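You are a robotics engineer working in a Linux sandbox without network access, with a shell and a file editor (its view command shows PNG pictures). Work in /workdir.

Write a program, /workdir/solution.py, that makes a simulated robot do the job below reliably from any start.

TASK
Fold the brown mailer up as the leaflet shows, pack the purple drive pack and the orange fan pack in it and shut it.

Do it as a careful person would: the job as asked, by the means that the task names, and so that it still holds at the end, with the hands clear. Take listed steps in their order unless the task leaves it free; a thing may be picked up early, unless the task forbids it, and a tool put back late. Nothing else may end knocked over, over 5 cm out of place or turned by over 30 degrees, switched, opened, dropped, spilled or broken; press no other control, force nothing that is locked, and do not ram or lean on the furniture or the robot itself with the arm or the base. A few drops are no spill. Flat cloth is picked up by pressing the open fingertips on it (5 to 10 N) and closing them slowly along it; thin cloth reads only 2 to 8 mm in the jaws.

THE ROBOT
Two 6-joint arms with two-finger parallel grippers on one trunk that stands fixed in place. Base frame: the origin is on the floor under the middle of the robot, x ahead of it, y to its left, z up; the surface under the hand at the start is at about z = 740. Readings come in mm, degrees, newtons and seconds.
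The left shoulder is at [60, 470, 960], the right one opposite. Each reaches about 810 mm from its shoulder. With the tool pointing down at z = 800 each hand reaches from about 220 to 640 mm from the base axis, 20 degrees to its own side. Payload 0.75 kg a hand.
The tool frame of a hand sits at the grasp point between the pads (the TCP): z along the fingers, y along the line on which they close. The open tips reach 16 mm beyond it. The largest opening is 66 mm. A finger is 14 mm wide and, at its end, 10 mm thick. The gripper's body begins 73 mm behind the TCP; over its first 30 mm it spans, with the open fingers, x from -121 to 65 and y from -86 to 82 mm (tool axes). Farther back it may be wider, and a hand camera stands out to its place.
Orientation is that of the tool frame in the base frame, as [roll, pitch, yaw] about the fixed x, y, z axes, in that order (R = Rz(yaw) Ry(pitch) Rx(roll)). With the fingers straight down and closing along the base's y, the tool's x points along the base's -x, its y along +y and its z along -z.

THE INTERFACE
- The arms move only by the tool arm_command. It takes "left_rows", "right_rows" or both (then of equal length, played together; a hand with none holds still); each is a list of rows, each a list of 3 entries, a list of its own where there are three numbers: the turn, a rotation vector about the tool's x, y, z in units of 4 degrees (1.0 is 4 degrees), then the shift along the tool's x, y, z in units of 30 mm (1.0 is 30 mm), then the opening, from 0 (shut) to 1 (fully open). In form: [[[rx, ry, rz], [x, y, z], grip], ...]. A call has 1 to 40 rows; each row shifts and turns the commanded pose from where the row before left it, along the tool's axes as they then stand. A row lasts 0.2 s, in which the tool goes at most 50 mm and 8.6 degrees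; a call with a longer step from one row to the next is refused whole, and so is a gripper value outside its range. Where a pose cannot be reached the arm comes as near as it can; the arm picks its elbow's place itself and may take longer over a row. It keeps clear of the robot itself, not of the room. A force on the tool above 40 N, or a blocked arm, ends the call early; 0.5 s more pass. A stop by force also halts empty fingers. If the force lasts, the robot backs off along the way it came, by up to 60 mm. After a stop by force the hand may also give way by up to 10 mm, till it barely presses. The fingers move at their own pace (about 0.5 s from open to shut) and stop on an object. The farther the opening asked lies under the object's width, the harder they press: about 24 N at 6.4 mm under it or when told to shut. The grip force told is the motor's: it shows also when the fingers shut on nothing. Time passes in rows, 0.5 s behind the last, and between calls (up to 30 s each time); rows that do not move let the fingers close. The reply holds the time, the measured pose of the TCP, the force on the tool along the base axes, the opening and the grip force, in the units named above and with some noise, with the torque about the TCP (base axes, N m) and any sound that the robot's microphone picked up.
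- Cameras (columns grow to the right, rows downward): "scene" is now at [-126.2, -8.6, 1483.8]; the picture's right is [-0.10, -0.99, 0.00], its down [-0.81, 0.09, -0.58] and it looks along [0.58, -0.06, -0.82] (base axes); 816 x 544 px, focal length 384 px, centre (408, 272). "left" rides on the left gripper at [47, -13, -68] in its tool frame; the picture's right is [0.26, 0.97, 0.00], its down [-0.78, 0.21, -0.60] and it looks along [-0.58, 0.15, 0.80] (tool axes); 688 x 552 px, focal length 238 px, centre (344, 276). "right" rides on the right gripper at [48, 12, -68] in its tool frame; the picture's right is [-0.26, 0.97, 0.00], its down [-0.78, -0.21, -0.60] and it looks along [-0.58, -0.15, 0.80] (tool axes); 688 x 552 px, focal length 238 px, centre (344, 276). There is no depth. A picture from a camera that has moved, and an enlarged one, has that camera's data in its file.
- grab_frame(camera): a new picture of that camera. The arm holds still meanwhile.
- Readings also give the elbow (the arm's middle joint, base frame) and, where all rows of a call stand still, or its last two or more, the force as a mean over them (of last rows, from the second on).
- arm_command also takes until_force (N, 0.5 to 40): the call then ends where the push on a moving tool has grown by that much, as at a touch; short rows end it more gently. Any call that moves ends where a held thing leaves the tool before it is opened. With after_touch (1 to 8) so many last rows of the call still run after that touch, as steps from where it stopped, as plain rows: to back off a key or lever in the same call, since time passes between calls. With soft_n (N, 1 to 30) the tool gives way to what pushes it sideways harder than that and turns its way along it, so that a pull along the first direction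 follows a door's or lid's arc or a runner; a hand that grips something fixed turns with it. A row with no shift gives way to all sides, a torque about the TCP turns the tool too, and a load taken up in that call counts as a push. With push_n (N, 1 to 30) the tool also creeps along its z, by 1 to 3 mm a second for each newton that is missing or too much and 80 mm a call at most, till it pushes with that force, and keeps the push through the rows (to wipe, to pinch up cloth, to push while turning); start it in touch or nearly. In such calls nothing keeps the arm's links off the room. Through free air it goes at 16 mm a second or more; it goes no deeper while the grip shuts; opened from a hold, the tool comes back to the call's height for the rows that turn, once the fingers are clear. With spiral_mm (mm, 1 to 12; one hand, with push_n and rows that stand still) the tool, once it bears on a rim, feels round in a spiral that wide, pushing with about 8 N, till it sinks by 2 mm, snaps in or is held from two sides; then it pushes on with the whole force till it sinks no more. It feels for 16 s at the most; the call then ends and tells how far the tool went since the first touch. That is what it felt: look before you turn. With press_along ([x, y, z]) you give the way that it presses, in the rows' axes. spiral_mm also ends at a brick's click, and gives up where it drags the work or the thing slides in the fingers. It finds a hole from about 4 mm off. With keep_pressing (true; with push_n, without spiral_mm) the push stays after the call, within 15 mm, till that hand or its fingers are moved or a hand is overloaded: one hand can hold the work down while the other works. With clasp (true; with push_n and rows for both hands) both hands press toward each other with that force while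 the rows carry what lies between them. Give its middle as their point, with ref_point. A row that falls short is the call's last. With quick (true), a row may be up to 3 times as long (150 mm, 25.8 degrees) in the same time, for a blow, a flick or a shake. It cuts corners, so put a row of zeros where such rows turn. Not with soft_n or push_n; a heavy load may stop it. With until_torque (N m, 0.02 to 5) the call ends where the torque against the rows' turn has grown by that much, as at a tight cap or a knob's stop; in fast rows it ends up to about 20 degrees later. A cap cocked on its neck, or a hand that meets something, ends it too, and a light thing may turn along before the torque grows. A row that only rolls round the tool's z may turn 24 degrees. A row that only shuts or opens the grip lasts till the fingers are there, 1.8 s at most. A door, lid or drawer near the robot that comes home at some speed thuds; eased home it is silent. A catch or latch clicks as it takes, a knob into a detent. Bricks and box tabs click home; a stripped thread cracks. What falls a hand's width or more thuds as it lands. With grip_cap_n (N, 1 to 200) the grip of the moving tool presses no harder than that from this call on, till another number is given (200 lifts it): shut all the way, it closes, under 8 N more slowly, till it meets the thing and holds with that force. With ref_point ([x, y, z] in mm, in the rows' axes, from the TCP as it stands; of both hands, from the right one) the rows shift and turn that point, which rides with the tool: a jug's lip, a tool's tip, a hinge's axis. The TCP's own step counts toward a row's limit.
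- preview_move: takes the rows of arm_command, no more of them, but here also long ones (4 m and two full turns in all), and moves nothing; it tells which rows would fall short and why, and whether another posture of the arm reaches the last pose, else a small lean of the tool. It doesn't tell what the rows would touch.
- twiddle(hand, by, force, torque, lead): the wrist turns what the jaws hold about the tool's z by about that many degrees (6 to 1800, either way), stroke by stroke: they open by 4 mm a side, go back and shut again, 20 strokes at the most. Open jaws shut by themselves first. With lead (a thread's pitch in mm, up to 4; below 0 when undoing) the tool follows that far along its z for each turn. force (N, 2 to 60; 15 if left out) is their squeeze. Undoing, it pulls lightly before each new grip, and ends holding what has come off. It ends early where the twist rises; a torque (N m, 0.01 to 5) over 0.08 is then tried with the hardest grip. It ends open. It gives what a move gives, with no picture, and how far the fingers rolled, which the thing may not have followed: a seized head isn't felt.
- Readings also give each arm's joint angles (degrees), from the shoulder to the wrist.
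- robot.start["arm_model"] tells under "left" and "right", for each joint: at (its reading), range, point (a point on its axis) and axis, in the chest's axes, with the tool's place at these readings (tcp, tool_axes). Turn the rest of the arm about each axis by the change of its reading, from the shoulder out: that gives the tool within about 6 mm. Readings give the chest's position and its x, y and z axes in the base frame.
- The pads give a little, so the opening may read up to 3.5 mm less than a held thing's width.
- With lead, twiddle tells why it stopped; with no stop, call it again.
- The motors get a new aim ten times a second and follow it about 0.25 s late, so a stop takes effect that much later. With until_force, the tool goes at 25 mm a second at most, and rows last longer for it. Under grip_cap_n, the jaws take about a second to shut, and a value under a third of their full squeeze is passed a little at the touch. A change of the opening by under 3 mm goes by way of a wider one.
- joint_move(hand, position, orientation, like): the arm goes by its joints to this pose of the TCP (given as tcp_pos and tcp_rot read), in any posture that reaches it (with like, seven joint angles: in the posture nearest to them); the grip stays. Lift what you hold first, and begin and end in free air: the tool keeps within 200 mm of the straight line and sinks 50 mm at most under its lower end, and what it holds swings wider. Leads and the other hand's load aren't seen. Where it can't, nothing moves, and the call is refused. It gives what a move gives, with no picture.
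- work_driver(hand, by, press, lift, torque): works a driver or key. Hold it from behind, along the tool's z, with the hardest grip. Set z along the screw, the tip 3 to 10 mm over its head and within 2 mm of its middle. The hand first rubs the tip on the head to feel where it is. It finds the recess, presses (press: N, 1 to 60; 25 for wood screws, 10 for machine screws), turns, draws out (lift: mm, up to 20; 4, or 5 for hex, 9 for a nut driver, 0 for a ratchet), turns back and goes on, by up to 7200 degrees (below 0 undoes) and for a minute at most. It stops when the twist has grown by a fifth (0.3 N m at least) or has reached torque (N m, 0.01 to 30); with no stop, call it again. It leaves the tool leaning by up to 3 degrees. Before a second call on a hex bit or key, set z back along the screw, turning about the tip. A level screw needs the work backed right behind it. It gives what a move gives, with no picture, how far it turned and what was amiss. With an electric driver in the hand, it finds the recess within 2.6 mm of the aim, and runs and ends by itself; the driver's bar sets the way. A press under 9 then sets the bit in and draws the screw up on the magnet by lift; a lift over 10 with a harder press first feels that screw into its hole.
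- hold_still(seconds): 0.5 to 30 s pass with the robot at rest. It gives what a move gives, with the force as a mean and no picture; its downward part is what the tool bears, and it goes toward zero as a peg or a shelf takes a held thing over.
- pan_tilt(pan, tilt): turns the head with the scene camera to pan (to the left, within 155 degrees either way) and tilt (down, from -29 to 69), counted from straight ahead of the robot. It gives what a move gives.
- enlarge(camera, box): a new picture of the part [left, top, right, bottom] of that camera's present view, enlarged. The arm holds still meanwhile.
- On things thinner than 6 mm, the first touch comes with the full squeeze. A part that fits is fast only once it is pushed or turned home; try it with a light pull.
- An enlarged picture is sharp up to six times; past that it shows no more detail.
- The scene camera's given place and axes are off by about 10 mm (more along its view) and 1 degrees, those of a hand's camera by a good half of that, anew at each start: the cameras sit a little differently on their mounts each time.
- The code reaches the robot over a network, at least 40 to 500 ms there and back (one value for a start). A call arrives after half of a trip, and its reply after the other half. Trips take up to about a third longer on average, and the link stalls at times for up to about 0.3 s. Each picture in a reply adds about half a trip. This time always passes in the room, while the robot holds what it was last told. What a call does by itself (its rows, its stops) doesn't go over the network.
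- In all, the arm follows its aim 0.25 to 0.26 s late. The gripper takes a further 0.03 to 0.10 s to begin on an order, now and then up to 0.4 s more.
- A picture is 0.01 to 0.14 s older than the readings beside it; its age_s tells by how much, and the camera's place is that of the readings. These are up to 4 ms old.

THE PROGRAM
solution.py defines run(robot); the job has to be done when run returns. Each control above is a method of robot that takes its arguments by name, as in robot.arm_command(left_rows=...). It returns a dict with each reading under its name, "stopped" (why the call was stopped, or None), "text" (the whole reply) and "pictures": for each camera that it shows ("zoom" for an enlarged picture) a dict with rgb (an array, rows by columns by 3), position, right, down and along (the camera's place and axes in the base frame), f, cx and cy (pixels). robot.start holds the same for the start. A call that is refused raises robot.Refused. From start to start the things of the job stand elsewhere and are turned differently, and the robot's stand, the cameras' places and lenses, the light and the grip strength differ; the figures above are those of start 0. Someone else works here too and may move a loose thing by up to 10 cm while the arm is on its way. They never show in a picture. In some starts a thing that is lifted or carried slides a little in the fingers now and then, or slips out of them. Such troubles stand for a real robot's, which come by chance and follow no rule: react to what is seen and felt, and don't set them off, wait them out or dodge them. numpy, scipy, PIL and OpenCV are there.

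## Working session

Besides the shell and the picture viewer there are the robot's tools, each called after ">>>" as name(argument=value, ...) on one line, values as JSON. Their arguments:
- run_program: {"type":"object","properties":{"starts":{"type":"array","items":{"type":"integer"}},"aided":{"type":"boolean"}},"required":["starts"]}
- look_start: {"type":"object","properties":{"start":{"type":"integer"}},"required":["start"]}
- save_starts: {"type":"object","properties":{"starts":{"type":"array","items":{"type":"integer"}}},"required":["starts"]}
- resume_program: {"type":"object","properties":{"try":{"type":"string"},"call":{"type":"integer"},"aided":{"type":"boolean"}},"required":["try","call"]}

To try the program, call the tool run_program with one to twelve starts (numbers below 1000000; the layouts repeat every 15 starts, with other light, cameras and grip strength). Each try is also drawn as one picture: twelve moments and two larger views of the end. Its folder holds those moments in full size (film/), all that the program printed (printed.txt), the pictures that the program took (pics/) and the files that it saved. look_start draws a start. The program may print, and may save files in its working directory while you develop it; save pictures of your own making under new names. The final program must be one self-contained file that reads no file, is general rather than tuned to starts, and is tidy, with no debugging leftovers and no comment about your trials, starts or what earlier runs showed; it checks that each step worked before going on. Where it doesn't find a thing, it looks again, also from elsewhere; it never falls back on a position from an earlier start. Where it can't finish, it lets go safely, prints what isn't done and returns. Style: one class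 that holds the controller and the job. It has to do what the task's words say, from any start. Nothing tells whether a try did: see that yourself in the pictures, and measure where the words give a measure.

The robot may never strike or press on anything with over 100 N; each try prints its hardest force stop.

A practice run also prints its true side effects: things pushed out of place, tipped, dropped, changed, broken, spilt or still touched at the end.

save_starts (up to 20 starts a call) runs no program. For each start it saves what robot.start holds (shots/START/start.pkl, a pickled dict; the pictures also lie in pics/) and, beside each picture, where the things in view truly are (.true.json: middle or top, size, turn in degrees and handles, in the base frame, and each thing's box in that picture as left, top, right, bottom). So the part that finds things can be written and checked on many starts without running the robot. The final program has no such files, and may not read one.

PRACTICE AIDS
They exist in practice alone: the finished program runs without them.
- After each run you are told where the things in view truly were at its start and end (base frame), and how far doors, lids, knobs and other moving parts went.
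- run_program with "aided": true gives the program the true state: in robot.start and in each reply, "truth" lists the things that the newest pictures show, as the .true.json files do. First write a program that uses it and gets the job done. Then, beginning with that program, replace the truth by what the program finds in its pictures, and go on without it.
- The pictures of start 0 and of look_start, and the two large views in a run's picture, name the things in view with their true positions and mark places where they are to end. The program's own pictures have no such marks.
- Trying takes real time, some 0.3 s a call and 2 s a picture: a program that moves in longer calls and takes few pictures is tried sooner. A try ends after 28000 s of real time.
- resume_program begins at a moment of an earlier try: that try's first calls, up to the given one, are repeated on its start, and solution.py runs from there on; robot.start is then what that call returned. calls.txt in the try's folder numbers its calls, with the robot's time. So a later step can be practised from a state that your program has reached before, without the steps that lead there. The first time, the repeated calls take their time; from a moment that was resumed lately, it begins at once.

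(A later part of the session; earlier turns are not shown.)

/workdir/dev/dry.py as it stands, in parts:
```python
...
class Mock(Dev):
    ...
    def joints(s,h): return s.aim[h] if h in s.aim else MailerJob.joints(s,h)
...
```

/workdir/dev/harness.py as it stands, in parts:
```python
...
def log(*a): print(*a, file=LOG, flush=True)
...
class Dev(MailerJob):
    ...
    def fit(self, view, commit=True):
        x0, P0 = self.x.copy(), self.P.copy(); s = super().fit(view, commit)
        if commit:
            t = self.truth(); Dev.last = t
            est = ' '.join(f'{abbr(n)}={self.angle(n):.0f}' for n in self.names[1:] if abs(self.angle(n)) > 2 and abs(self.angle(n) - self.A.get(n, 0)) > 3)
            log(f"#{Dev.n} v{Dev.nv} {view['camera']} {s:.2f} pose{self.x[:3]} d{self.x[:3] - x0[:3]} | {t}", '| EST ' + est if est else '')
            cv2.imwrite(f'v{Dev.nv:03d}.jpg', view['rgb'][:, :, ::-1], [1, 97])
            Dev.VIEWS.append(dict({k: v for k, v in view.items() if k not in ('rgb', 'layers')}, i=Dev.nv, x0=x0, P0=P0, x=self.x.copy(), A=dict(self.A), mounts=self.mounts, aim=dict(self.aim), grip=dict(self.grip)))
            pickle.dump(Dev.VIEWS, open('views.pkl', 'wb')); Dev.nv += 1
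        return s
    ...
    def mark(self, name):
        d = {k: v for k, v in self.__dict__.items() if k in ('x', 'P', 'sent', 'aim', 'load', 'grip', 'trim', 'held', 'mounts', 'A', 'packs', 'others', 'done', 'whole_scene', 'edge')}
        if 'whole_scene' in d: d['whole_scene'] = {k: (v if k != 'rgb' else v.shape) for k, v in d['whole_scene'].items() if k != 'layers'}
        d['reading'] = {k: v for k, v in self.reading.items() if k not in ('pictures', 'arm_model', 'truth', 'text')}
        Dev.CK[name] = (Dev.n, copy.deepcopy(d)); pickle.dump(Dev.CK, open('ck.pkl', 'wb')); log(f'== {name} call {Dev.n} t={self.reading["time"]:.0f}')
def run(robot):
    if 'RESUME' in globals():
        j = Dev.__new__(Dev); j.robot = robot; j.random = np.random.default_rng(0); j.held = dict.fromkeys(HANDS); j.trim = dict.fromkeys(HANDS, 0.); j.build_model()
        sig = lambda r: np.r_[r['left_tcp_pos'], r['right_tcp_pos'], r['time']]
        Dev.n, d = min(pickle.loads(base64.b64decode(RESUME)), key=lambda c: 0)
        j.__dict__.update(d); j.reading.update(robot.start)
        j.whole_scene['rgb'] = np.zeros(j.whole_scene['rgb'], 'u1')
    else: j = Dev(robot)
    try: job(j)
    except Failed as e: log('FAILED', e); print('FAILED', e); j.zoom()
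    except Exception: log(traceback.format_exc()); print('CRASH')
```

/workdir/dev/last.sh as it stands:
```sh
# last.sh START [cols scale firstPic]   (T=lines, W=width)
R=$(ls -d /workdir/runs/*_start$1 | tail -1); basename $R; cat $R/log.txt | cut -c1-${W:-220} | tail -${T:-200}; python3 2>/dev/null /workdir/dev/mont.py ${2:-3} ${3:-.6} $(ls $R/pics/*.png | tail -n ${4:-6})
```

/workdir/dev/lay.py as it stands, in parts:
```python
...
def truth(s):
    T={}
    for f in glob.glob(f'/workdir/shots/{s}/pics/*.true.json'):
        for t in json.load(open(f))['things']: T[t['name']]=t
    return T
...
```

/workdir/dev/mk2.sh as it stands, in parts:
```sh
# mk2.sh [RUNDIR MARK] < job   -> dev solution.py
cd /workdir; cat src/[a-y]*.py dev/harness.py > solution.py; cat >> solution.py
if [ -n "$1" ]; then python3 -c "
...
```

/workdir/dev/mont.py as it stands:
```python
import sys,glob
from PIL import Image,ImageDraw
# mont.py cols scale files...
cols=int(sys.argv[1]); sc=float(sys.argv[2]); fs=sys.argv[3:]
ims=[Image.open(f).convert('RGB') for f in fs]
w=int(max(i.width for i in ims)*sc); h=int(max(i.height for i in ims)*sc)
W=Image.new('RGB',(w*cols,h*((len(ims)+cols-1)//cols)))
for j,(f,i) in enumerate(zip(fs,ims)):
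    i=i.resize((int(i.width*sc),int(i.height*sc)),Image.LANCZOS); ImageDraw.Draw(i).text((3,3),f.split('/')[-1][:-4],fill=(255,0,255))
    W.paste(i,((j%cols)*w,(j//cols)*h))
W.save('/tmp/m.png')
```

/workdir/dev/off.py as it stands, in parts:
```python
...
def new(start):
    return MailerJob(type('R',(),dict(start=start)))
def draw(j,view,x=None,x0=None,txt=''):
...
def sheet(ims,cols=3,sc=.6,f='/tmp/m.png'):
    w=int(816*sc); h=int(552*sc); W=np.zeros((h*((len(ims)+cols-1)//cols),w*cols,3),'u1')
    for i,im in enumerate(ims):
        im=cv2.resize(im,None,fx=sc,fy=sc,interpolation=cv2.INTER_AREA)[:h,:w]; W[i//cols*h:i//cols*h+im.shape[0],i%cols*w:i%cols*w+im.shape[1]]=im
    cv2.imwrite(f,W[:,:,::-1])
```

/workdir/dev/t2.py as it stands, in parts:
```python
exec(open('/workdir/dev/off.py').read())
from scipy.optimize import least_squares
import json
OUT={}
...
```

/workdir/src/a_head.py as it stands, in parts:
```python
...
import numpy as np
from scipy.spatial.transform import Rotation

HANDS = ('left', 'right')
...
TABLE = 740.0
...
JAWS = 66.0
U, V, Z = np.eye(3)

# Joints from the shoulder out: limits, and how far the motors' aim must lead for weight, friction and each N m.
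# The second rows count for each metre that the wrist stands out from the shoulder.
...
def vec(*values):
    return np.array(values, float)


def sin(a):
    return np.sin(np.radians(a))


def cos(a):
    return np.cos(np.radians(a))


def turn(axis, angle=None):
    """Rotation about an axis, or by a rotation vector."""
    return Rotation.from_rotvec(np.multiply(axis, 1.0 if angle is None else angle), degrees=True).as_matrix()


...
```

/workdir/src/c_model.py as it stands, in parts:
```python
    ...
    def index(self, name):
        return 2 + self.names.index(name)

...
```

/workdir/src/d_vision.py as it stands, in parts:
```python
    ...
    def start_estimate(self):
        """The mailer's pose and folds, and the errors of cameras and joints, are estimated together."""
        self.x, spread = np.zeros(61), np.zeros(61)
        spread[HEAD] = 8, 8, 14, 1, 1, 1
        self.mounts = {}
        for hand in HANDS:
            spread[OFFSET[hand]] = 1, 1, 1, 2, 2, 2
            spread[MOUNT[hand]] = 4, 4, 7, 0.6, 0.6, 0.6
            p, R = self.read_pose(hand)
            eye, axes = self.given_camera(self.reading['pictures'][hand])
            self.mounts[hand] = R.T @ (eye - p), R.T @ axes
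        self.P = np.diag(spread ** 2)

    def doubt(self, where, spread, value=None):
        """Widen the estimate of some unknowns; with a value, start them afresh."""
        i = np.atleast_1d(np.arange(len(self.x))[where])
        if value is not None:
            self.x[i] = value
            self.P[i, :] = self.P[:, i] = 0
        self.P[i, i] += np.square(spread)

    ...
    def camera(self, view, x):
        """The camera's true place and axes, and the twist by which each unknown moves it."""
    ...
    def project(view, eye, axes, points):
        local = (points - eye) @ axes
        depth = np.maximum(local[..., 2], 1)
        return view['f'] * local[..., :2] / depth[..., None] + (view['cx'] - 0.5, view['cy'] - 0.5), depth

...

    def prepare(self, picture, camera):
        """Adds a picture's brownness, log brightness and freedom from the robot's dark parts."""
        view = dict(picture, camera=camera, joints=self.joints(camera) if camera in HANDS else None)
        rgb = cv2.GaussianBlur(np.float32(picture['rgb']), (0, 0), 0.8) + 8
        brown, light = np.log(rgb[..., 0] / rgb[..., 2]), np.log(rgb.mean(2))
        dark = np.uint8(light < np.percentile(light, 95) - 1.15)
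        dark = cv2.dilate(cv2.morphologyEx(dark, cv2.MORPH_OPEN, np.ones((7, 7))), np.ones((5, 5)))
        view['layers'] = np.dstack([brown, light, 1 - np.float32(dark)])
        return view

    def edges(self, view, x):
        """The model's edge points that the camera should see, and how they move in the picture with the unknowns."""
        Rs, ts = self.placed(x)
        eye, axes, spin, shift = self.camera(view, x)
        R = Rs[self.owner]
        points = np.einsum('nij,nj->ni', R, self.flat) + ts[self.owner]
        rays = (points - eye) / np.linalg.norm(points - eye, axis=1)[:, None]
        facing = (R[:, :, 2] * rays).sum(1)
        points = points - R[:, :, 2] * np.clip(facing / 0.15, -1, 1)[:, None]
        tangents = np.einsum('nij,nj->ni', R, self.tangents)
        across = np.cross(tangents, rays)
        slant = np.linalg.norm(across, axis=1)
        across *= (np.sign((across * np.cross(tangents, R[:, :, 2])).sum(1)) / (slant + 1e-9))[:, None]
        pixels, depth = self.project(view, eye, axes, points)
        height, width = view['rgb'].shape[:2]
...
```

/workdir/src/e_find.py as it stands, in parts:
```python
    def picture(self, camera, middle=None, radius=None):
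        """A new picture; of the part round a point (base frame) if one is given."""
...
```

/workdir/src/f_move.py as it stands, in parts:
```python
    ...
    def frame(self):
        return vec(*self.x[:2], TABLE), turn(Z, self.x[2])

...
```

```bash
cd /workdir; W=150 T=120 bash dev/last.sh 10 3 .6 6
```

```text
043_start10
#190 v0 right 0.84 pose[398.6   7.6  -5.9] d[ 0.  -0.1 -0. ] | base[ 1 -1  1] -0 B=89 lid=-22 Lfe=89 Lo=90 Lt=89 Li=90 Rfe=87 | EST F=88 lid=-19 Lfe=8
#191 r[   0 -228    5] e[-0.6  0.5  1.6] F[-1 -2  0] w0.1 | base[ 1 -1  1] -0
#192 r[   0 -228    4] e[-0.3  0.8  2.4] F[ 0 -1  7] w0.1 | 
#193 r[   0 -222    4] e[0.5 0.7 2.6] F[-2 -7  6] w0.1 | base[ 1 -1  1] -0 Rbe=89
#194 r[   0 -195   42] e[1.5 1.5 1.9] F[ 0 -3  1] w0.1 | base[1 0 1] -0 Rt=12 Ri=47
#195 r[   0 -170   62] e[0.7 2.2 1.2] F[-1 -1 -2] w0.1 | base[0 0 1] -0 Ro=12 Ri=60
#196 r[   0 -145   79] e[-0.1  2.5  0.7] F[2 2 0] w0.1 | base[0 0 1] -0 Ro=31 Ri=64
#197 r[   0 -115   88] e[0.3 2.7 2.4] F[1 2 0] w0.1 | base[0 0 1] -0 Ro=52
#198 r[   0 -100   88] e[-0.1  1.8  1.8] F[0 0 0] w0.1 | base[0 0 1] -0 Ro=60
#199 r[   0 -140   95] e[-1.2  1.6 -0.2] F[-1 -1  0] w0.1 | base[0 0 1] -0 Ro=46 Rt=5 Ri=49
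#200 r[   0 -210   85] e[-0.9  2.6 -0.6] F[-1  1 -1] w0.1 | base[0 0 1] -0 Ro=27 Rt=1 Ri=35
#201 r[   0 -210   25] e[-0.4  0.4  0.7] F[-1  0  0] w0.1 | base[0 0 1] -0
#202 r[   0 -175   28] e[0.8 2.2 1.8] F[ 1  0 -1] w0.1 | base[0 0 1] -0 Ro=32
#203 r[   0 -150   38] e[-0.1  2.3  1.1] F[1 0 0] w0.1 | base[0 0 1] -0 Ro=44 Rt=4 Ri=47
#204 r[   0 -128   45] e[0.3 2.6 1.4] F[ 0 -1 -1] w0.1 | base[0 0 1] -0 Ro=66 Rt=2 Ri=36
#205 r[   0 -112   48] e[0.7 1.8 1.5] F[ 0 -1 -2] w0.1 | base[0 0 1] -0 Ro=83
#206 r[   0 -110   60] e[-0.1  2.   0.9] F[-1 -2 -1] w0.1 | base[0 0 1] -0 Ro=85
#207 r[   0 -106   71] e[-0.5  2.7  1.3] F[0 0 0] w0.1 | base[0 0 1] -0
#208 r[  0 -99  71] e[-0.   3.3  1.9] F[-1 -1 -1] w0.1 | base[0 0 1] -0 Rfe=90 Ro=90 Ri=40
#209 r[  0 -96  66] e[0.9 3.8 4.4] F[0 0 2] w0.1 | base[0 0 1] -0 Rt=8 Ri=57
#210 r[  0 -95  62] e[0.9 3.8 4.9] F[1 3 3] w0.1 | base[0 0 1] -0 Rt=11 Ri=74
#211 r[  0 -95  61] e[1.  2.  0.6] F[ 2  0 12] w0.1 | base[0 0 1] -0 Ro=83 Rt=79 Ri=32
#212 r[  0 -92  58] e[1.1 5.7 3. ] F[ 3 -2 18] w0.1 | base[0 0 1] -0 Rfe=107 Ro=90 Rt=87 Ri=15
#213 r[  0 -92  58] e[1.3 3.5 2.8] F[ 4  3 22] w0.1 | base[0 0 1] -0 Rfe=101 Ro=87 Rt=92 Ri=8
#215 r[  0 -92  58] e[0.5 0.1 3.1] F[-1 -1  4] w0.1 | base[-1  0  1] -0 Rfe=89 Ro=84 Rt=89 Ri=19
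#216 r[   0 -105   85] e[-0.7  1.4 -0.5] F[0 1 0] w0.1 | base[-1  0  1] -0 Ro=52 Rt=56 Ri=27
#217 r[   0 -154  100] e[-0.2  0.4 -0.6] F[-1 -1 -1] w30.0 | base[-1  0  1] -0
#218 r[   0 -134   81] e[-0.7  1.   0.1] F[-1  0  0] w40.1 | 
#219 r[   0 -123   77] e[-0.8  0.6  0.2] F[ 0 -2 -1] w65.6 | base[-1  0  1] -0 Ri=31
#220 r[   0 -107   69] e[-0.3  0.4  0.1] F[ 0  0 -1] w65.6 | base[-1  0  1] -0 Ro=56 Rt=64 Ri=34
#221 r[  0 -95  57] e[-0.9  0.5 -0.3] F[-1 -1 -1] w62.6 | base[-1  0  1] -0 Ro=61 Rt=70 Ri=39
#222 r[  0 -84  50] e[-0.2  0.6 -0.5] F[0 0 0] w45.9 | base[-1  0  1] -0 Ro=78
#223 r[  0 -82  39] e[-0.2  0.8  0.9] F[-1 -2 -1] w33.0 | base[-1  0  1] -0 F=87 Ro=86 Rt=80 Ri=49
#224 r[  0 -87  30] e[0.1 1.9 1.7] F[1 3 0] w22.3 | base[-1  0  1] -0 Ro=89 Rt=97 Ri=56
#225 r[  0 -86  22] e[-0.7  1.5  1.2] F[1 1 0] w27.5 | base[-1  0  1] -0
#226 r[  0 -87  18] e[-0.4  2.3  0.7] F[1 1 0] w26.7 | base[-1  0  1] -0 Rt=100 Ri=59
#227 r[  0 -94  18] e[-2.3  5.7  0.8] F[ 0  3 -1] w20.1 | base[ 0 -1  1] -0 Rt=97 Ri=68
#228 r[  0 -94  18] e[-1.3  2.5  0.9] F[0 2 0] w5.7 | base[ 1 -1  1] -0 Rt=72 Ri=108
#229 r[  0 -94  18] e[-1.5  2.4  1. ] F[-2  0  0] w6.2 | base[ 1 -1  1] -0
   !! 230 heard: click
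#230 r[  0 -94  12] e[-1.2  1.9 -0.9] F[ 2  6 13] w6.3 | base[ 1 -1  1] -0 Rt=93 Ri=87
#231 r[  0 -94  12] e[-1.3  1.6 -0.8] F[2 4 2] w6.3 | base[ 1 -1  1] -0
#232 r[  0 -94  12] e[-2.3  0.3 -0.7] F[-1 -2  0] w22.2 | 
click True
#233 r[  0 -93  90] e[ 0.5  2.  -1.3] F[2 3 0] w22.2 | base[ 1 -1  1] 1
#242 v1 scene 0.89 pose[397.9   5.4  -5. ] d[-0.7 -2.2  0.9] | base[ 2 -1  1] -0 | EST lid=-16 Lfe=84 Lbe=83 Ri=90
== box call 242 t=721
#245 r[  35 -390    3] e[-1.9  0.5  0.8] F[-6 -1  7] w61.6 | 
#246 r[  35 -390    3] e[-0.3  0.4  0.7] F[1 1 0] w48.9 | 
#247 r[  35 -390   33] e[1.2 0.6 0.2] F[ 1  1 -1] w48.9 | 
pitch 7.016709298534876e-15
#252 r[  6 -55  16] e[ 1.2 -0.5 -0.9] F[-1 -1  0] w48.9 | base[ 2 -1  2] -0 tilt1 lid=-19
#253 r[  7 -55   8] e[ 0.2 -0.7  1.7] F[0 0 1] w48.9 | base[ 2 -1  1] -0 lid=-24
#254 r[  7 -55   8] e[ 0.7 -0.4  2. ] F[1 2 2] w57.4 | base[ 4 -1  1] -0 F=82 B=82 Rt=89 Ri=91
#255 r[ -8 -55 108] e[ 1.3 -0.2 -2.5] F[2 3 1] w57.4 | base[ 2 -1  1] -1
#258 v2 scene 0.71 pose[408.1   3.8  -5.7] d[10.3 -1.6 -0.8] | base[-8 -1  1] -0 | EST F=89 B=87 Lfe=84 Lbe=83
#261 l[183 294   3] e[-0.6 -0.5 -1.9] F[ 3 -1  0] w50.0 | 
#262 l[183 294   3] e[-0.1 -0.2 -0.9] F[-5  1  0] w36.3 | 
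#263 l[183 294  33] e[-0.5 -0.5 -3.3] F[-3  1 -2] w36.3 | 
pitch 7.016709298534876e-15
#268 l[ 6 28 16] e[ 0.3  0.7 -1.9] F[ 2 -2  0] w36.3 | 
#269 l[ 7 28  8] e[ 0.1 -0.4 -0.8] F[ 2 -3  2] w36.3 | base[-6 -2  1] -0
#270 l[ 7 28  8] e[-0.9 -0.1  0.2] F[-1  1  0] w45.3 | base[-2 -3  1] 1
#271 l[ -8  28 108] e[-1.   0.5 -1.5] F[-3  2 -1] w45.3 | base[-3 -2  1] 1
#274 v3 scene 0.74 pose[413.1   1.4  -5.1] d[ 4.9 -2.4  0.6] | base[-8  0  1] 0 | EST F=89 B=87 Lfe=84 Lbe=83
== packed call 275 t=804
```

```bash
cd /workdir
cat dev/off.py
```

```text
import sys,glob,pickle,time,numpy as np,cv2
np.set_printoptions(precision=1,suppress=True,linewidth=200)
src=''.join(open(f).read() for f in sorted(glob.glob('/workdir/src/*.py')))
open('/tmp/job_src.py','w').write(src); exec(compile(src,'/tmp/job_src.py','exec'))
def new(start):
    return MailerJob(type('R',(),dict(start=start)))
def draw(j,view,x=None,x0=None,txt=''):
    im=np.ascontiguousarray(view['rgb']).copy(); im[view['layers'][...,2]<.5,2]=90
    if x0 is not None:
        for p in j.edges(view,x0)['pixels']: cv2.circle(im,tuple(np.rint(p).astype(int)),1,(0,0,255),-1)
    e=j.edges(view,j.x if x is None else x)
    if len(e['pixels'])>1:
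        s,f=j.strengths(view,e,8)
        for p,o,k,w in zip(e['pixels'],e['outline'],s[:,6:11].max(1),e['weight']):
            if w>0: cv2.circle(im,tuple(np.rint(p).astype(int)),2 if k>.5 else 1,((0,200,0) if o else (0,220,255)) if k>.5 else (255,0,0),-1)
    cv2.putText(im,txt,(5,im.shape[0]-10),0,.8,(255,255,0),2); return im
def sheet(ims,cols=3,sc=.6,f='/tmp/m.png'):
    w=int(816*sc); h=int(552*sc); W=np.zeros((h*((len(ims)+cols-1)//cols),w*cols,3),'u1')
    for i,im in enumerate(ims):
        im=cv2.resize(im,None,fx=sc,fy=sc,interpolation=cv2.INTER_AREA)[:h,:w]; W[i//cols*h:i//cols*h+im.shape[0],i%cols*w:i%cols*w+im.shape[1]]=im
    cv2.imwrite(f,W[:,:,::-1])
```

View /workdir/runs/043_start10/v003.jpg

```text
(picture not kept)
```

```bash
cd /workdir; cat > dev/refit.py <<'E'
exec(open('/workdir/dev/off.py').read())
S=pickle.load(open('/workdir/shots/8/start.pkl','rb'))
def load(run,i):
    d=sorted(glob.glob(f'/workdir/runs/{run}*'))[-1]; v=pickle.load(open(d+'/views.pkl','rb'))[i]
    j=new(S); j.mounts=v['mounts']; j.x,j.P=v['x0'].copy(),v['P0'].copy()
    w=j.prepare(dict(v,rgb=cv2.imread(d+f'/v{i:03d}.jpg')[:,:,::-1]),v['camera']); w['joints']=v['joints']
    return j,w
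E
cat > /tmp/t.py <<'E'
exec(open('/workdir/dev/refit.py').read())
ims=[]
for i in (1,2,3):
  for sp in (0,4):
    j,v=load('043',i)
    print('sd',np.sqrt(np.diag(j.P))[:7], end=' ')
    for n in ('front','back','lid'): j.doubt(j.index(n),sp)
    s=j.fit(v); print(i,sp,round(s,2),j.x[:7],[v['A'].get(n) for n in ('front','back','lid')])
    if i==3: ims.append(draw(j,v))
sheet(ims,2,1)
E
python3 /tmp/t.py
```

```text
sd [5.1 5.2 2.5 0.2 0.7 1.2 nan] 1 0 0.85 [397.8   5.4  -5.   88.4  85.7 -16.2  -0. ] [86.6, 87.9, -21.6]
sd [5.1 5.2 2.5 0.2 0.7 1.2 nan] 1 4 0.88 [398.    5.5  -5.   90.6  84.6 -13.7  -0. ] [86.6, 87.9, -21.6]
sd [5.1 5.2 2.5 0.2 0.5 0.9 nan] 2 0 0.67 [408.    3.8  -5.7  88.5  86.6 -18.4  -0. ] [82.4, 82.6, -21.6]
sd [5.1 5.2 2.5 0.2 0.5 0.9 nan] 2 4 0.81 [399.8   5.1  -5.9  84.6  81.5 -19.   -0. ] [82.4, 82.6, -21.6]
sd [5.1 5.2 2.5 0.2 0.5 0.8 nan] 3 0 0.7 [413.1   1.4  -5.1  88.5  87.3 -20.   -0. ] [82.5, 82.4, -21.6]
sd [5.1 5.2 2.5 0.2 0.5 0.8 nan] 3 4 0.61 [397.1   3.5  -5.3  92.4  72.7 -12.8  -0. ] [82.5, 82.4, -21.6]/tmp/t.py:6: RuntimeWarning: invalid value encountered in sqrt
  print('sd',np.sqrt(np.diag(j.P))[:7], end=' ')
```

View /tmp/m.png

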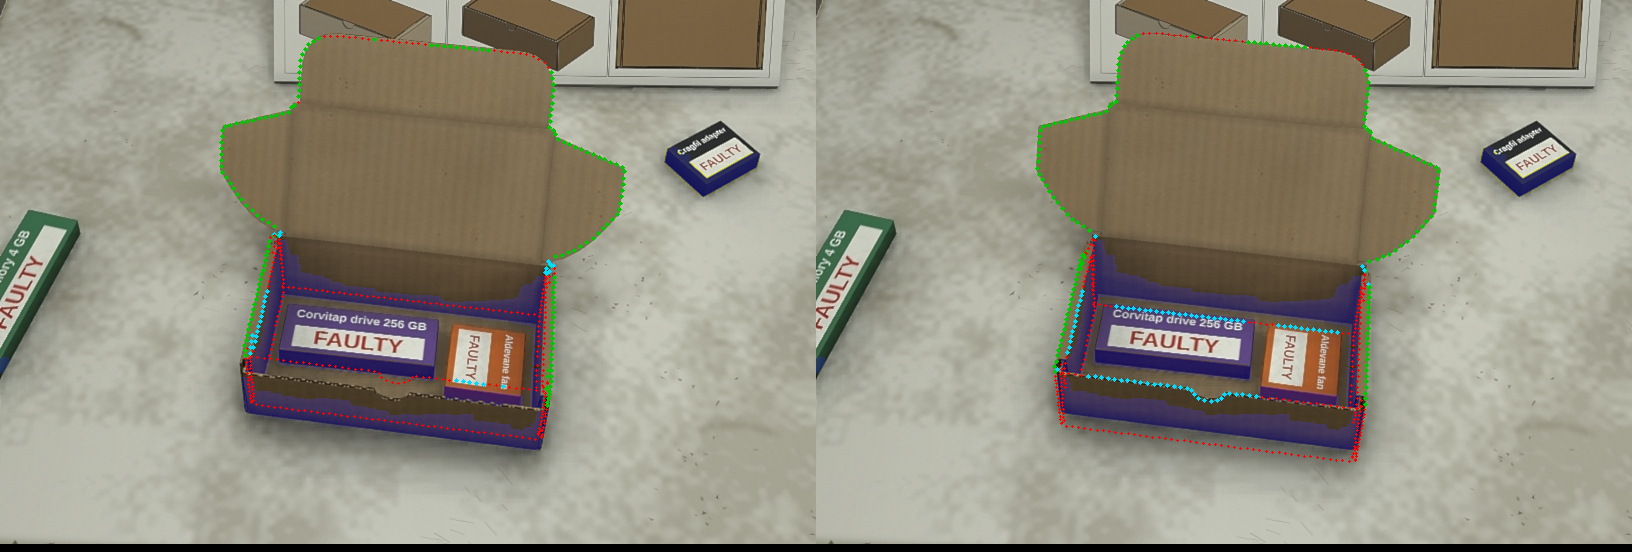

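```bash
cd /workdir; cat > /tmp/t.py <<'E'
exec(open('/workdir/dev/refit.py').read())
import json
def chroma(rgb):
    l=np.log(cv2.GaussianBlur(np.float32(rgb),(0,0),.8)+8); c=np.dstack([l[...,0]-l[...,1],l[...,1]-l[...,2]]); 
    return c,l.mean(2)
import matplotlib
E
python3 - <<'E'
import cv2,numpy as np,glob,json,pickle
np.set_printoptions(precision=2,suppress=True,linewidth=200)
def chroma(rgb):
    l=np.log(cv2.GaussianBlur(np.float32(rgb),(0,0),.8)+8); return np.dstack([l[...,0]-l[...,1],l[...,1]-l[...,2]]),l.mean(2)
im=cv2.imread('/workdir/runs/043_start10/v003.jpg')[:,:,::-1]; c,L=chroma(im)
for n,(x,y) in dict(table=(120,480),shadow=(400,445),front=(330,405),frontlow=(330,415),back=(400,290),lid=(400,180),ptop=(290,345),pside=(350,367),otop=(500,385),oside=(480,398),green=(50,222),black=(735,140),blackside=(725,185)).items(): print(n,im[y,x],c[y,x],round(L[y,x]-np.percentile(L,95),2))
for s in range(15):
    S=pickle.load(open(f'/workdir/shots/{s}/start.pkl','rb')); o=''
    for cam,p in S['pictures'].items():
        c,L=chroma(p['rgb']); br=L>np.percentile(L,50)
        o+=f" {cam[0]} med{np.median(c[br],0)} p25{np.percentile(c[br],25,axis=0)}"
    print(s,o)
E
```

```text
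table [184 186 173] [-0.01  0.07] -0.03
shadow [113 114 106] [-0.01  0.07] -0.5
front [67 54 35] [0.19 0.37] -1.22
frontlow [55 43 27] [0.2  0.36] -1.39
back [78 65 46] [0.17 0.31] -1.05
lid [124 107  79] [0.14 0.28] -0.58
ptop [ 83  69 105] [ 0.16 -0.35] -0.65
pside [33 23 32] [ 0.29 -0.27] -1.66
otop [149  93  58] [0.41 0.38] -0.56
oside [63 32 12] [0.55 0.7 ] -1.64
green [ 58 105  73] [-0.53  0.33] -0.83
black [220 222 211] [-0.01  0.05] 0.14
blackside [127 128 122] [-0.01  0.06] -0.56
0  s med[0.09 0.16] p25[0.05 0.1 ] r med[0.06 0.13] p25[0.04 0.11] l med[0.06 0.14] p25[0.05 0.11]
1  s med[-0.09  0.04] p25[-0.13 -0.02] r med[0.06 0.11] p25[0.04 0.08] l med[0.09 0.12] p25[0.04 0.08]
2  s med[0.05 0.17] p25[0.02 0.1 ] r med[0.15 0.2 ] p25[0.14 0.18] l med[0.06 0.18] p25[0.03 0.14]
3  s med[0.09 0.12] p25[0.03 0.04] r med[0.05 0.1 ] p25[0.03 0.07] l med[0.12 0.14] p25[0.09 0.12]
4  s med[0.1  0.22] p25[0.08 0.15] r med[0.05 0.17] p25[0.04 0.15] l med[0.07 0.19] p25[0.04 0.15]
5  s med[0.07 0.1 ] p25[0.02 0.05] r med[0.06 0.1 ] p25[0.04 0.07] l med[0.01 0.09] p25[-0.01  0.06]
6  s med[0.03 0.12] p25[-0.01  0.09] r med[0.12 0.18] p25[0.1  0.16] l med[0.07 0.15] p25[0.04 0.14]
7  s med[0.1  0.17] p25[0.03 0.11] r med[0.09 0.19] p25[0.06 0.14] l med[0.09 0.18] p25[0.04 0.13]
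8  s med[0.07 0.15] p25[0.02 0.1 ] r med[0.02 0.11] p25[0.01 0.08] l med[0.07 0.13] p25[0.02 0.09]
9  s med[0.09 0.14] p25[0.06 0.13] r med[0.08 0.15] p25[0.01 0.07] l med[0.14 0.17] p25[0.09 0.13]
10  s med[0.04 0.12] p25[0.02 0.09] r med[-0.03  0.07] p25[-0.04  0.04] l med[0.03 0.14] p25[0.01 0.12]
11  s med[0.04 0.11] p25[0.02 0.04] r med[0.08 0.14] p25[0.06 0.12] l med[0.09 0.16] p25[0.03 0.11]
12  s med[0.11 0.17] p25[0.06 0.12] r med[0.04 0.12] p25[0.02 0.09] l med[0.12 0.2 ] p25[0.07 0.16]
13  s med[0.07 0.13] p25[0.03 0.1 ] r med[0.04 0.12] p25[0.03 0.09] l med[0.06 0.12] p25[0.03 0.08]
14  s med[0.05 0.13] p25[0.02 0.06] r med[0.08 0.13] p25[0.04 0.09] l med[0.07 0.12] p25[0.03 0.09]
```

```bash
cd /workdir; python3 - <<'E'
s=open('src/d_vision.py').read()
a=s.index("    def prepare(self"); b=s.index("    def edges(self")
s=s[:a]+'''    def prepare(self, picture, camera):
        """Adds the packs' outlines, and layers of brownness, log brightness and freedom from the robot and the packs."""
        view = dict(picture, camera=camera, joints=self.joints(camera) if camera in HANDS else None, blobs={})
        rgb = cv2.GaussianBlur(np.float32(picture['rgb']), (0, 0), 0.8) + 8
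        light, hues = np.log(rgb.mean(2)), -np.diff(np.log(rgb), axis=2)
        hues -= self.white.setdefault(camera, np.median(hues[light > np.percentile(light, 80)], 0))
        red, yellow = hues[..., 0], hues[..., 1]
        brown = red + yellow
        hidden = np.uint8((light < np.percentile(light, 95) - 1.15) & (cv2.blur(brown, (5, 5)) < 0.25))
        hidden = cv2.morphologyEx(hidden, cv2.MORPH_OPEN, np.ones((7, 7)))
        for name, mask in (('purple', (yellow < -0.17) & (red > 0.04)), ('orange', (red > 0.32) & (yellow > 0.22))):
            mask = cv2.morphologyEx(np.uint8(mask), cv2.MORPH_OPEN, np.ones((2, 2)), anchor=(0, 0))
            mask = np.roll(mask, (1, 1), (0, 1))
            count, parts = cv2.connectedComponents(cv2.dilate(mask, np.ones((7, 7))))
            sizes = np.bincount((parts * mask).ravel(), minlength=count)[1:]
            view['blobs'][name] = [cv2.convexHull(cv2.findNonZero(np.uint8(parts == k + 1) * mask))[:, 0]
                                   for k in np.argsort(-sizes)[:4] if sizes[k] > 40]
            for hull in view['blobs'][name][:1]:
                cv2.fillConvexPoly(hidden, hull, 1)
        view['layers'] = np.dstack([brown, light, 1 - np.float32(cv2.dilate(hidden, np.ones((5, 5))))])
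        view['hues'] = hues
        return view

'''+s[b:]
s=s.replace("        self.mounts = {}\n","        self.mounts, self.white = {}, {}\n")
open('src/d_vision.py','w').write(s)
s=open('src/a_head.py').read()
s=s.replace("from scipy.spatial","from scipy.optimize import least_squares\nfrom scipy.spatial").replace("U, V, Z = np.eye(3)\n","U, V, Z = np.eye(3)\nPACKS = {'orange': (50.0, 50.0, 17.0), 'purple': (105.0, 38.0, 16.0)}\n")
open('src/a_head.py','w').write(s)
s=open('dev/harness.py').read()
s=s.replace("j.held = dict.fromkeys(HANDS);","j.white = {}; j.held = dict.fromkeys(HANDS);").replace("'grip', 'trim',","'grip', 'white', 'trim',").replace("if k not in ('rgb', 'layers')}, i=","if k not in ('rgb', 'layers', 'hues')}, white=dict(self.white), i=").replace("if k != 'layers'}","if k not in ('layers', 'hues')}")
open('dev/harness.py','w').write(s)
E
cat >> src/e_find.py <<'E'

    def fit_outline(self, view, hull, size, placing, guesses):
        """Lays a pack on a coloured patch, which may be partly hidden; returns the misfit (mm) and the unknowns.

        placing turns the unknowns into the pack's middle and axes in the base frame.
        """
        eye, axes = self.camera(view, self.x)[:2]
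        corners = (np.mgrid[0:2, 0:2, 0:2].reshape(3, -1).T - 0.5) * size
        ways = np.array([cos(np.arange(0, 360, 7.5)), sin(np.arange(0, 360, 7.5))])
        extent = (hull @ ways).max(0) + 0.5

        def misses(unknowns):
            middle, R = placing(unknowns)
            pixels, depth = self.project(view, eye, axes, middle + corners @ R.T)
            miss = (extent - (pixels @ ways).max(0)) * depth.mean() / view['f']
            return np.where(miss > 0, miss, -1.5 * np.log1p(np.abs(miss) / 1.5))

        best = min((least_squares(misses, guess, max_nfev=25) for guess in guesses), key=lambda result: result.cost)
        return np.sqrt(np.mean(best.fun ** 2)), best.x

    def spot(self, view, name):
        """Where a pack lies, as x, y and yaw in the base frame, if this picture shows it."""
        size, (eye, axes) = PACKS[name], self.camera(view, self.x)[:2]
        found = [(2.2, None)]
        for hull in view['blobs'][name]:
            rays = np.c_[(hull - (view['cx'] - 0.5, view['cy'] - 0.5)) / view['f'], np.ones(len(hull))] @ axes.T
            if rays[:, 2].max() < -0.1:
                middle, sides, yaw = cv2.minAreaRect(np.float32(eye + rays * (TABLE + 12 - eye[2]) / rays[:, 2:])[:, :2].copy())
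                if 0.4 < sides[0] * sides[1] / (size[0] * size[1]) < 2.5:
                    found.append(self.fit_outline(view, hull, size, lambda k: (vec(*k[:2], TABLE + 1 + size[2] / 2), turn(Z, k[2])),
                                                  [(*middle, yaw + k) for k in (0, 45, 90)]))
        self.misfit = [k[0] for k in found]
        return min(found, key=lambda option: option[0])[1]
E
cat > /tmp/t.py <<'E'
exec(open('/workdir/dev/refit.py').read())
import json
ims=[]
for s in range(15):
    S0=pickle.load(open(f'/workdir/shots/{s}/start.pkl','rb')); j=new(S0); o=''
    T={t['name'].split()[0]:t for g in glob.glob(f'/workdir/shots/{s}/pics/*.true.json') for t in (lambda d:d if isinstance(d,list) else d['things'])(json.load(open(g))) if 'pack' in t['name']}
    for cam,p in S0['pictures'].items():
        v=j.prepare(p,cam)
        for n in PACKS:
            r=j.spot(v,n)
            if r is not None: m=90 if n=='orange' else 180; o+=f" {cam[0]}{n[0]}({r[0]-T[n]['centre'][0]:.0f},{r[1]-T[n]['centre'][1]:.0f},{(r[2]-T[n]['yaw']+m/2)%m-m/2:.0f}){min(j.misfit):.1f}"
            elif len(j.misfit)>1: o+=f' {cam[0]}{n[0]}?{np.round(j.misfit[1:],1)}'
    print(s,o)
for i in (1,2,3):
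    j,v=load('043',i)
    for n in ('front','back','lid'): j.doubt(j.index(n),4)
    s=j.fit(v); print(i,round(s,2),j.x[:7],[v['A'].get(n) for n in ('front','back','lid')],[(j.spot(v,n),np.round(j.misfit,1)) for n in PACKS])
    if i>1: ims.append(draw(j,v))
sheet(ims,2,.8)
E
python3 /tmp/t.py
```

```text
0  so(3,-13,2)2.0 sp(4,-11,-1)1.6 ro(7,7,2)0.8 lo?[3.3] lp(14,21,-2)1.2
1  so(1,12,1)1.6 sp(2,16,-0)1.0 ro(-10,22,4)1.3 lp(15,-14,-7)1.2
2  so(-3,-3,-3)2.1 sp(1,-4,-1)1.1 ro(-19,-15,-2)1.1 rp(10,-35,-5)2.1 lp(-1,2,-2)0.8
3  so?[2.3] sp(-17,1,3)1.7 ro(13,12,-0)1.2 lp?[2.9]
4  so?[2.2] sp(-40,-3,-1)2.0 ro(-11,-4,-2)1.2 rp(6,-20,-1)1.5 lp(8,-0,-1)0.9
5  so(-5,1,1)2.0 sp?[2.5] ro(-11,12,-5)1.6 lp(2,6,2)1.0
6  so?[2.7] sp(-3,2,-3)1.2 ro(1,-28,5)0.7 rp?[3.2]
7  so(-5,18,-0)1.9 sp(-7,30,0)0.9 ro(-9,21,0)1.7 lp(0,-23,0)1.6
8  so?[2.6] sp(-5,-0,-0)1.0 ro?[2.7] lp(0,-9,0)0.7
9  so?[2.7] sp?[2.3] ro(-27,10,-2)0.6 lp(0,-23,-1)1.0
10  so?[2.6] sp(28,6,-5)1.8 ro?[2.5]
11  so(5,-5,1)2.0 sp(-5,0,-0)1.4 ro(11,19,-3)1.4 lp(9,0,-1)1.3
12  so?[2.4] sp(-11,8,7)1.9 ro?[2.2] lp(-16,-15,4)1.5
13  so?[2.2] sp(-3,-9,2)1.2 ro(-7,2,-3)1.6 lp(-5,-2,0)1.0
14  so(2,14,3)2.1 sp(-7,14,1)1.0 ro(27,-1,-0)1.4 rp(8,-16,10)1.8 lp(16,1,-4)0.7
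1 0.89 [401.3   4.9  -4.9  87.3  88.2 -17.1  -0. ] [86.6, 87.9, -21.6] [(None, array([2.2])), (array([620.2, 278.3,  64. ]), array([2.2, 0.9]))]
2 0.84 [401.2   5.1  -5.9  82.6  83.1 -20.6  -0. ] [82.4, 82.6, -21.6] [(array([400.6, -51.7, 174.6]), array([2.2, 0.5])), (array([620.4, 278.2,  64.1]), array([2.2, 1. ]))]
3 0.82 [406.3   2.5  -5.3  82.6  83.1 -21.1  -0. ] [82.5, 82.4, -21.6] [(array([405.6, -53.9,  84.3]), array([2.2, 1.1])), (array([420.7,  31.1,  85.2]), array([2.2, 0.9]))]
```

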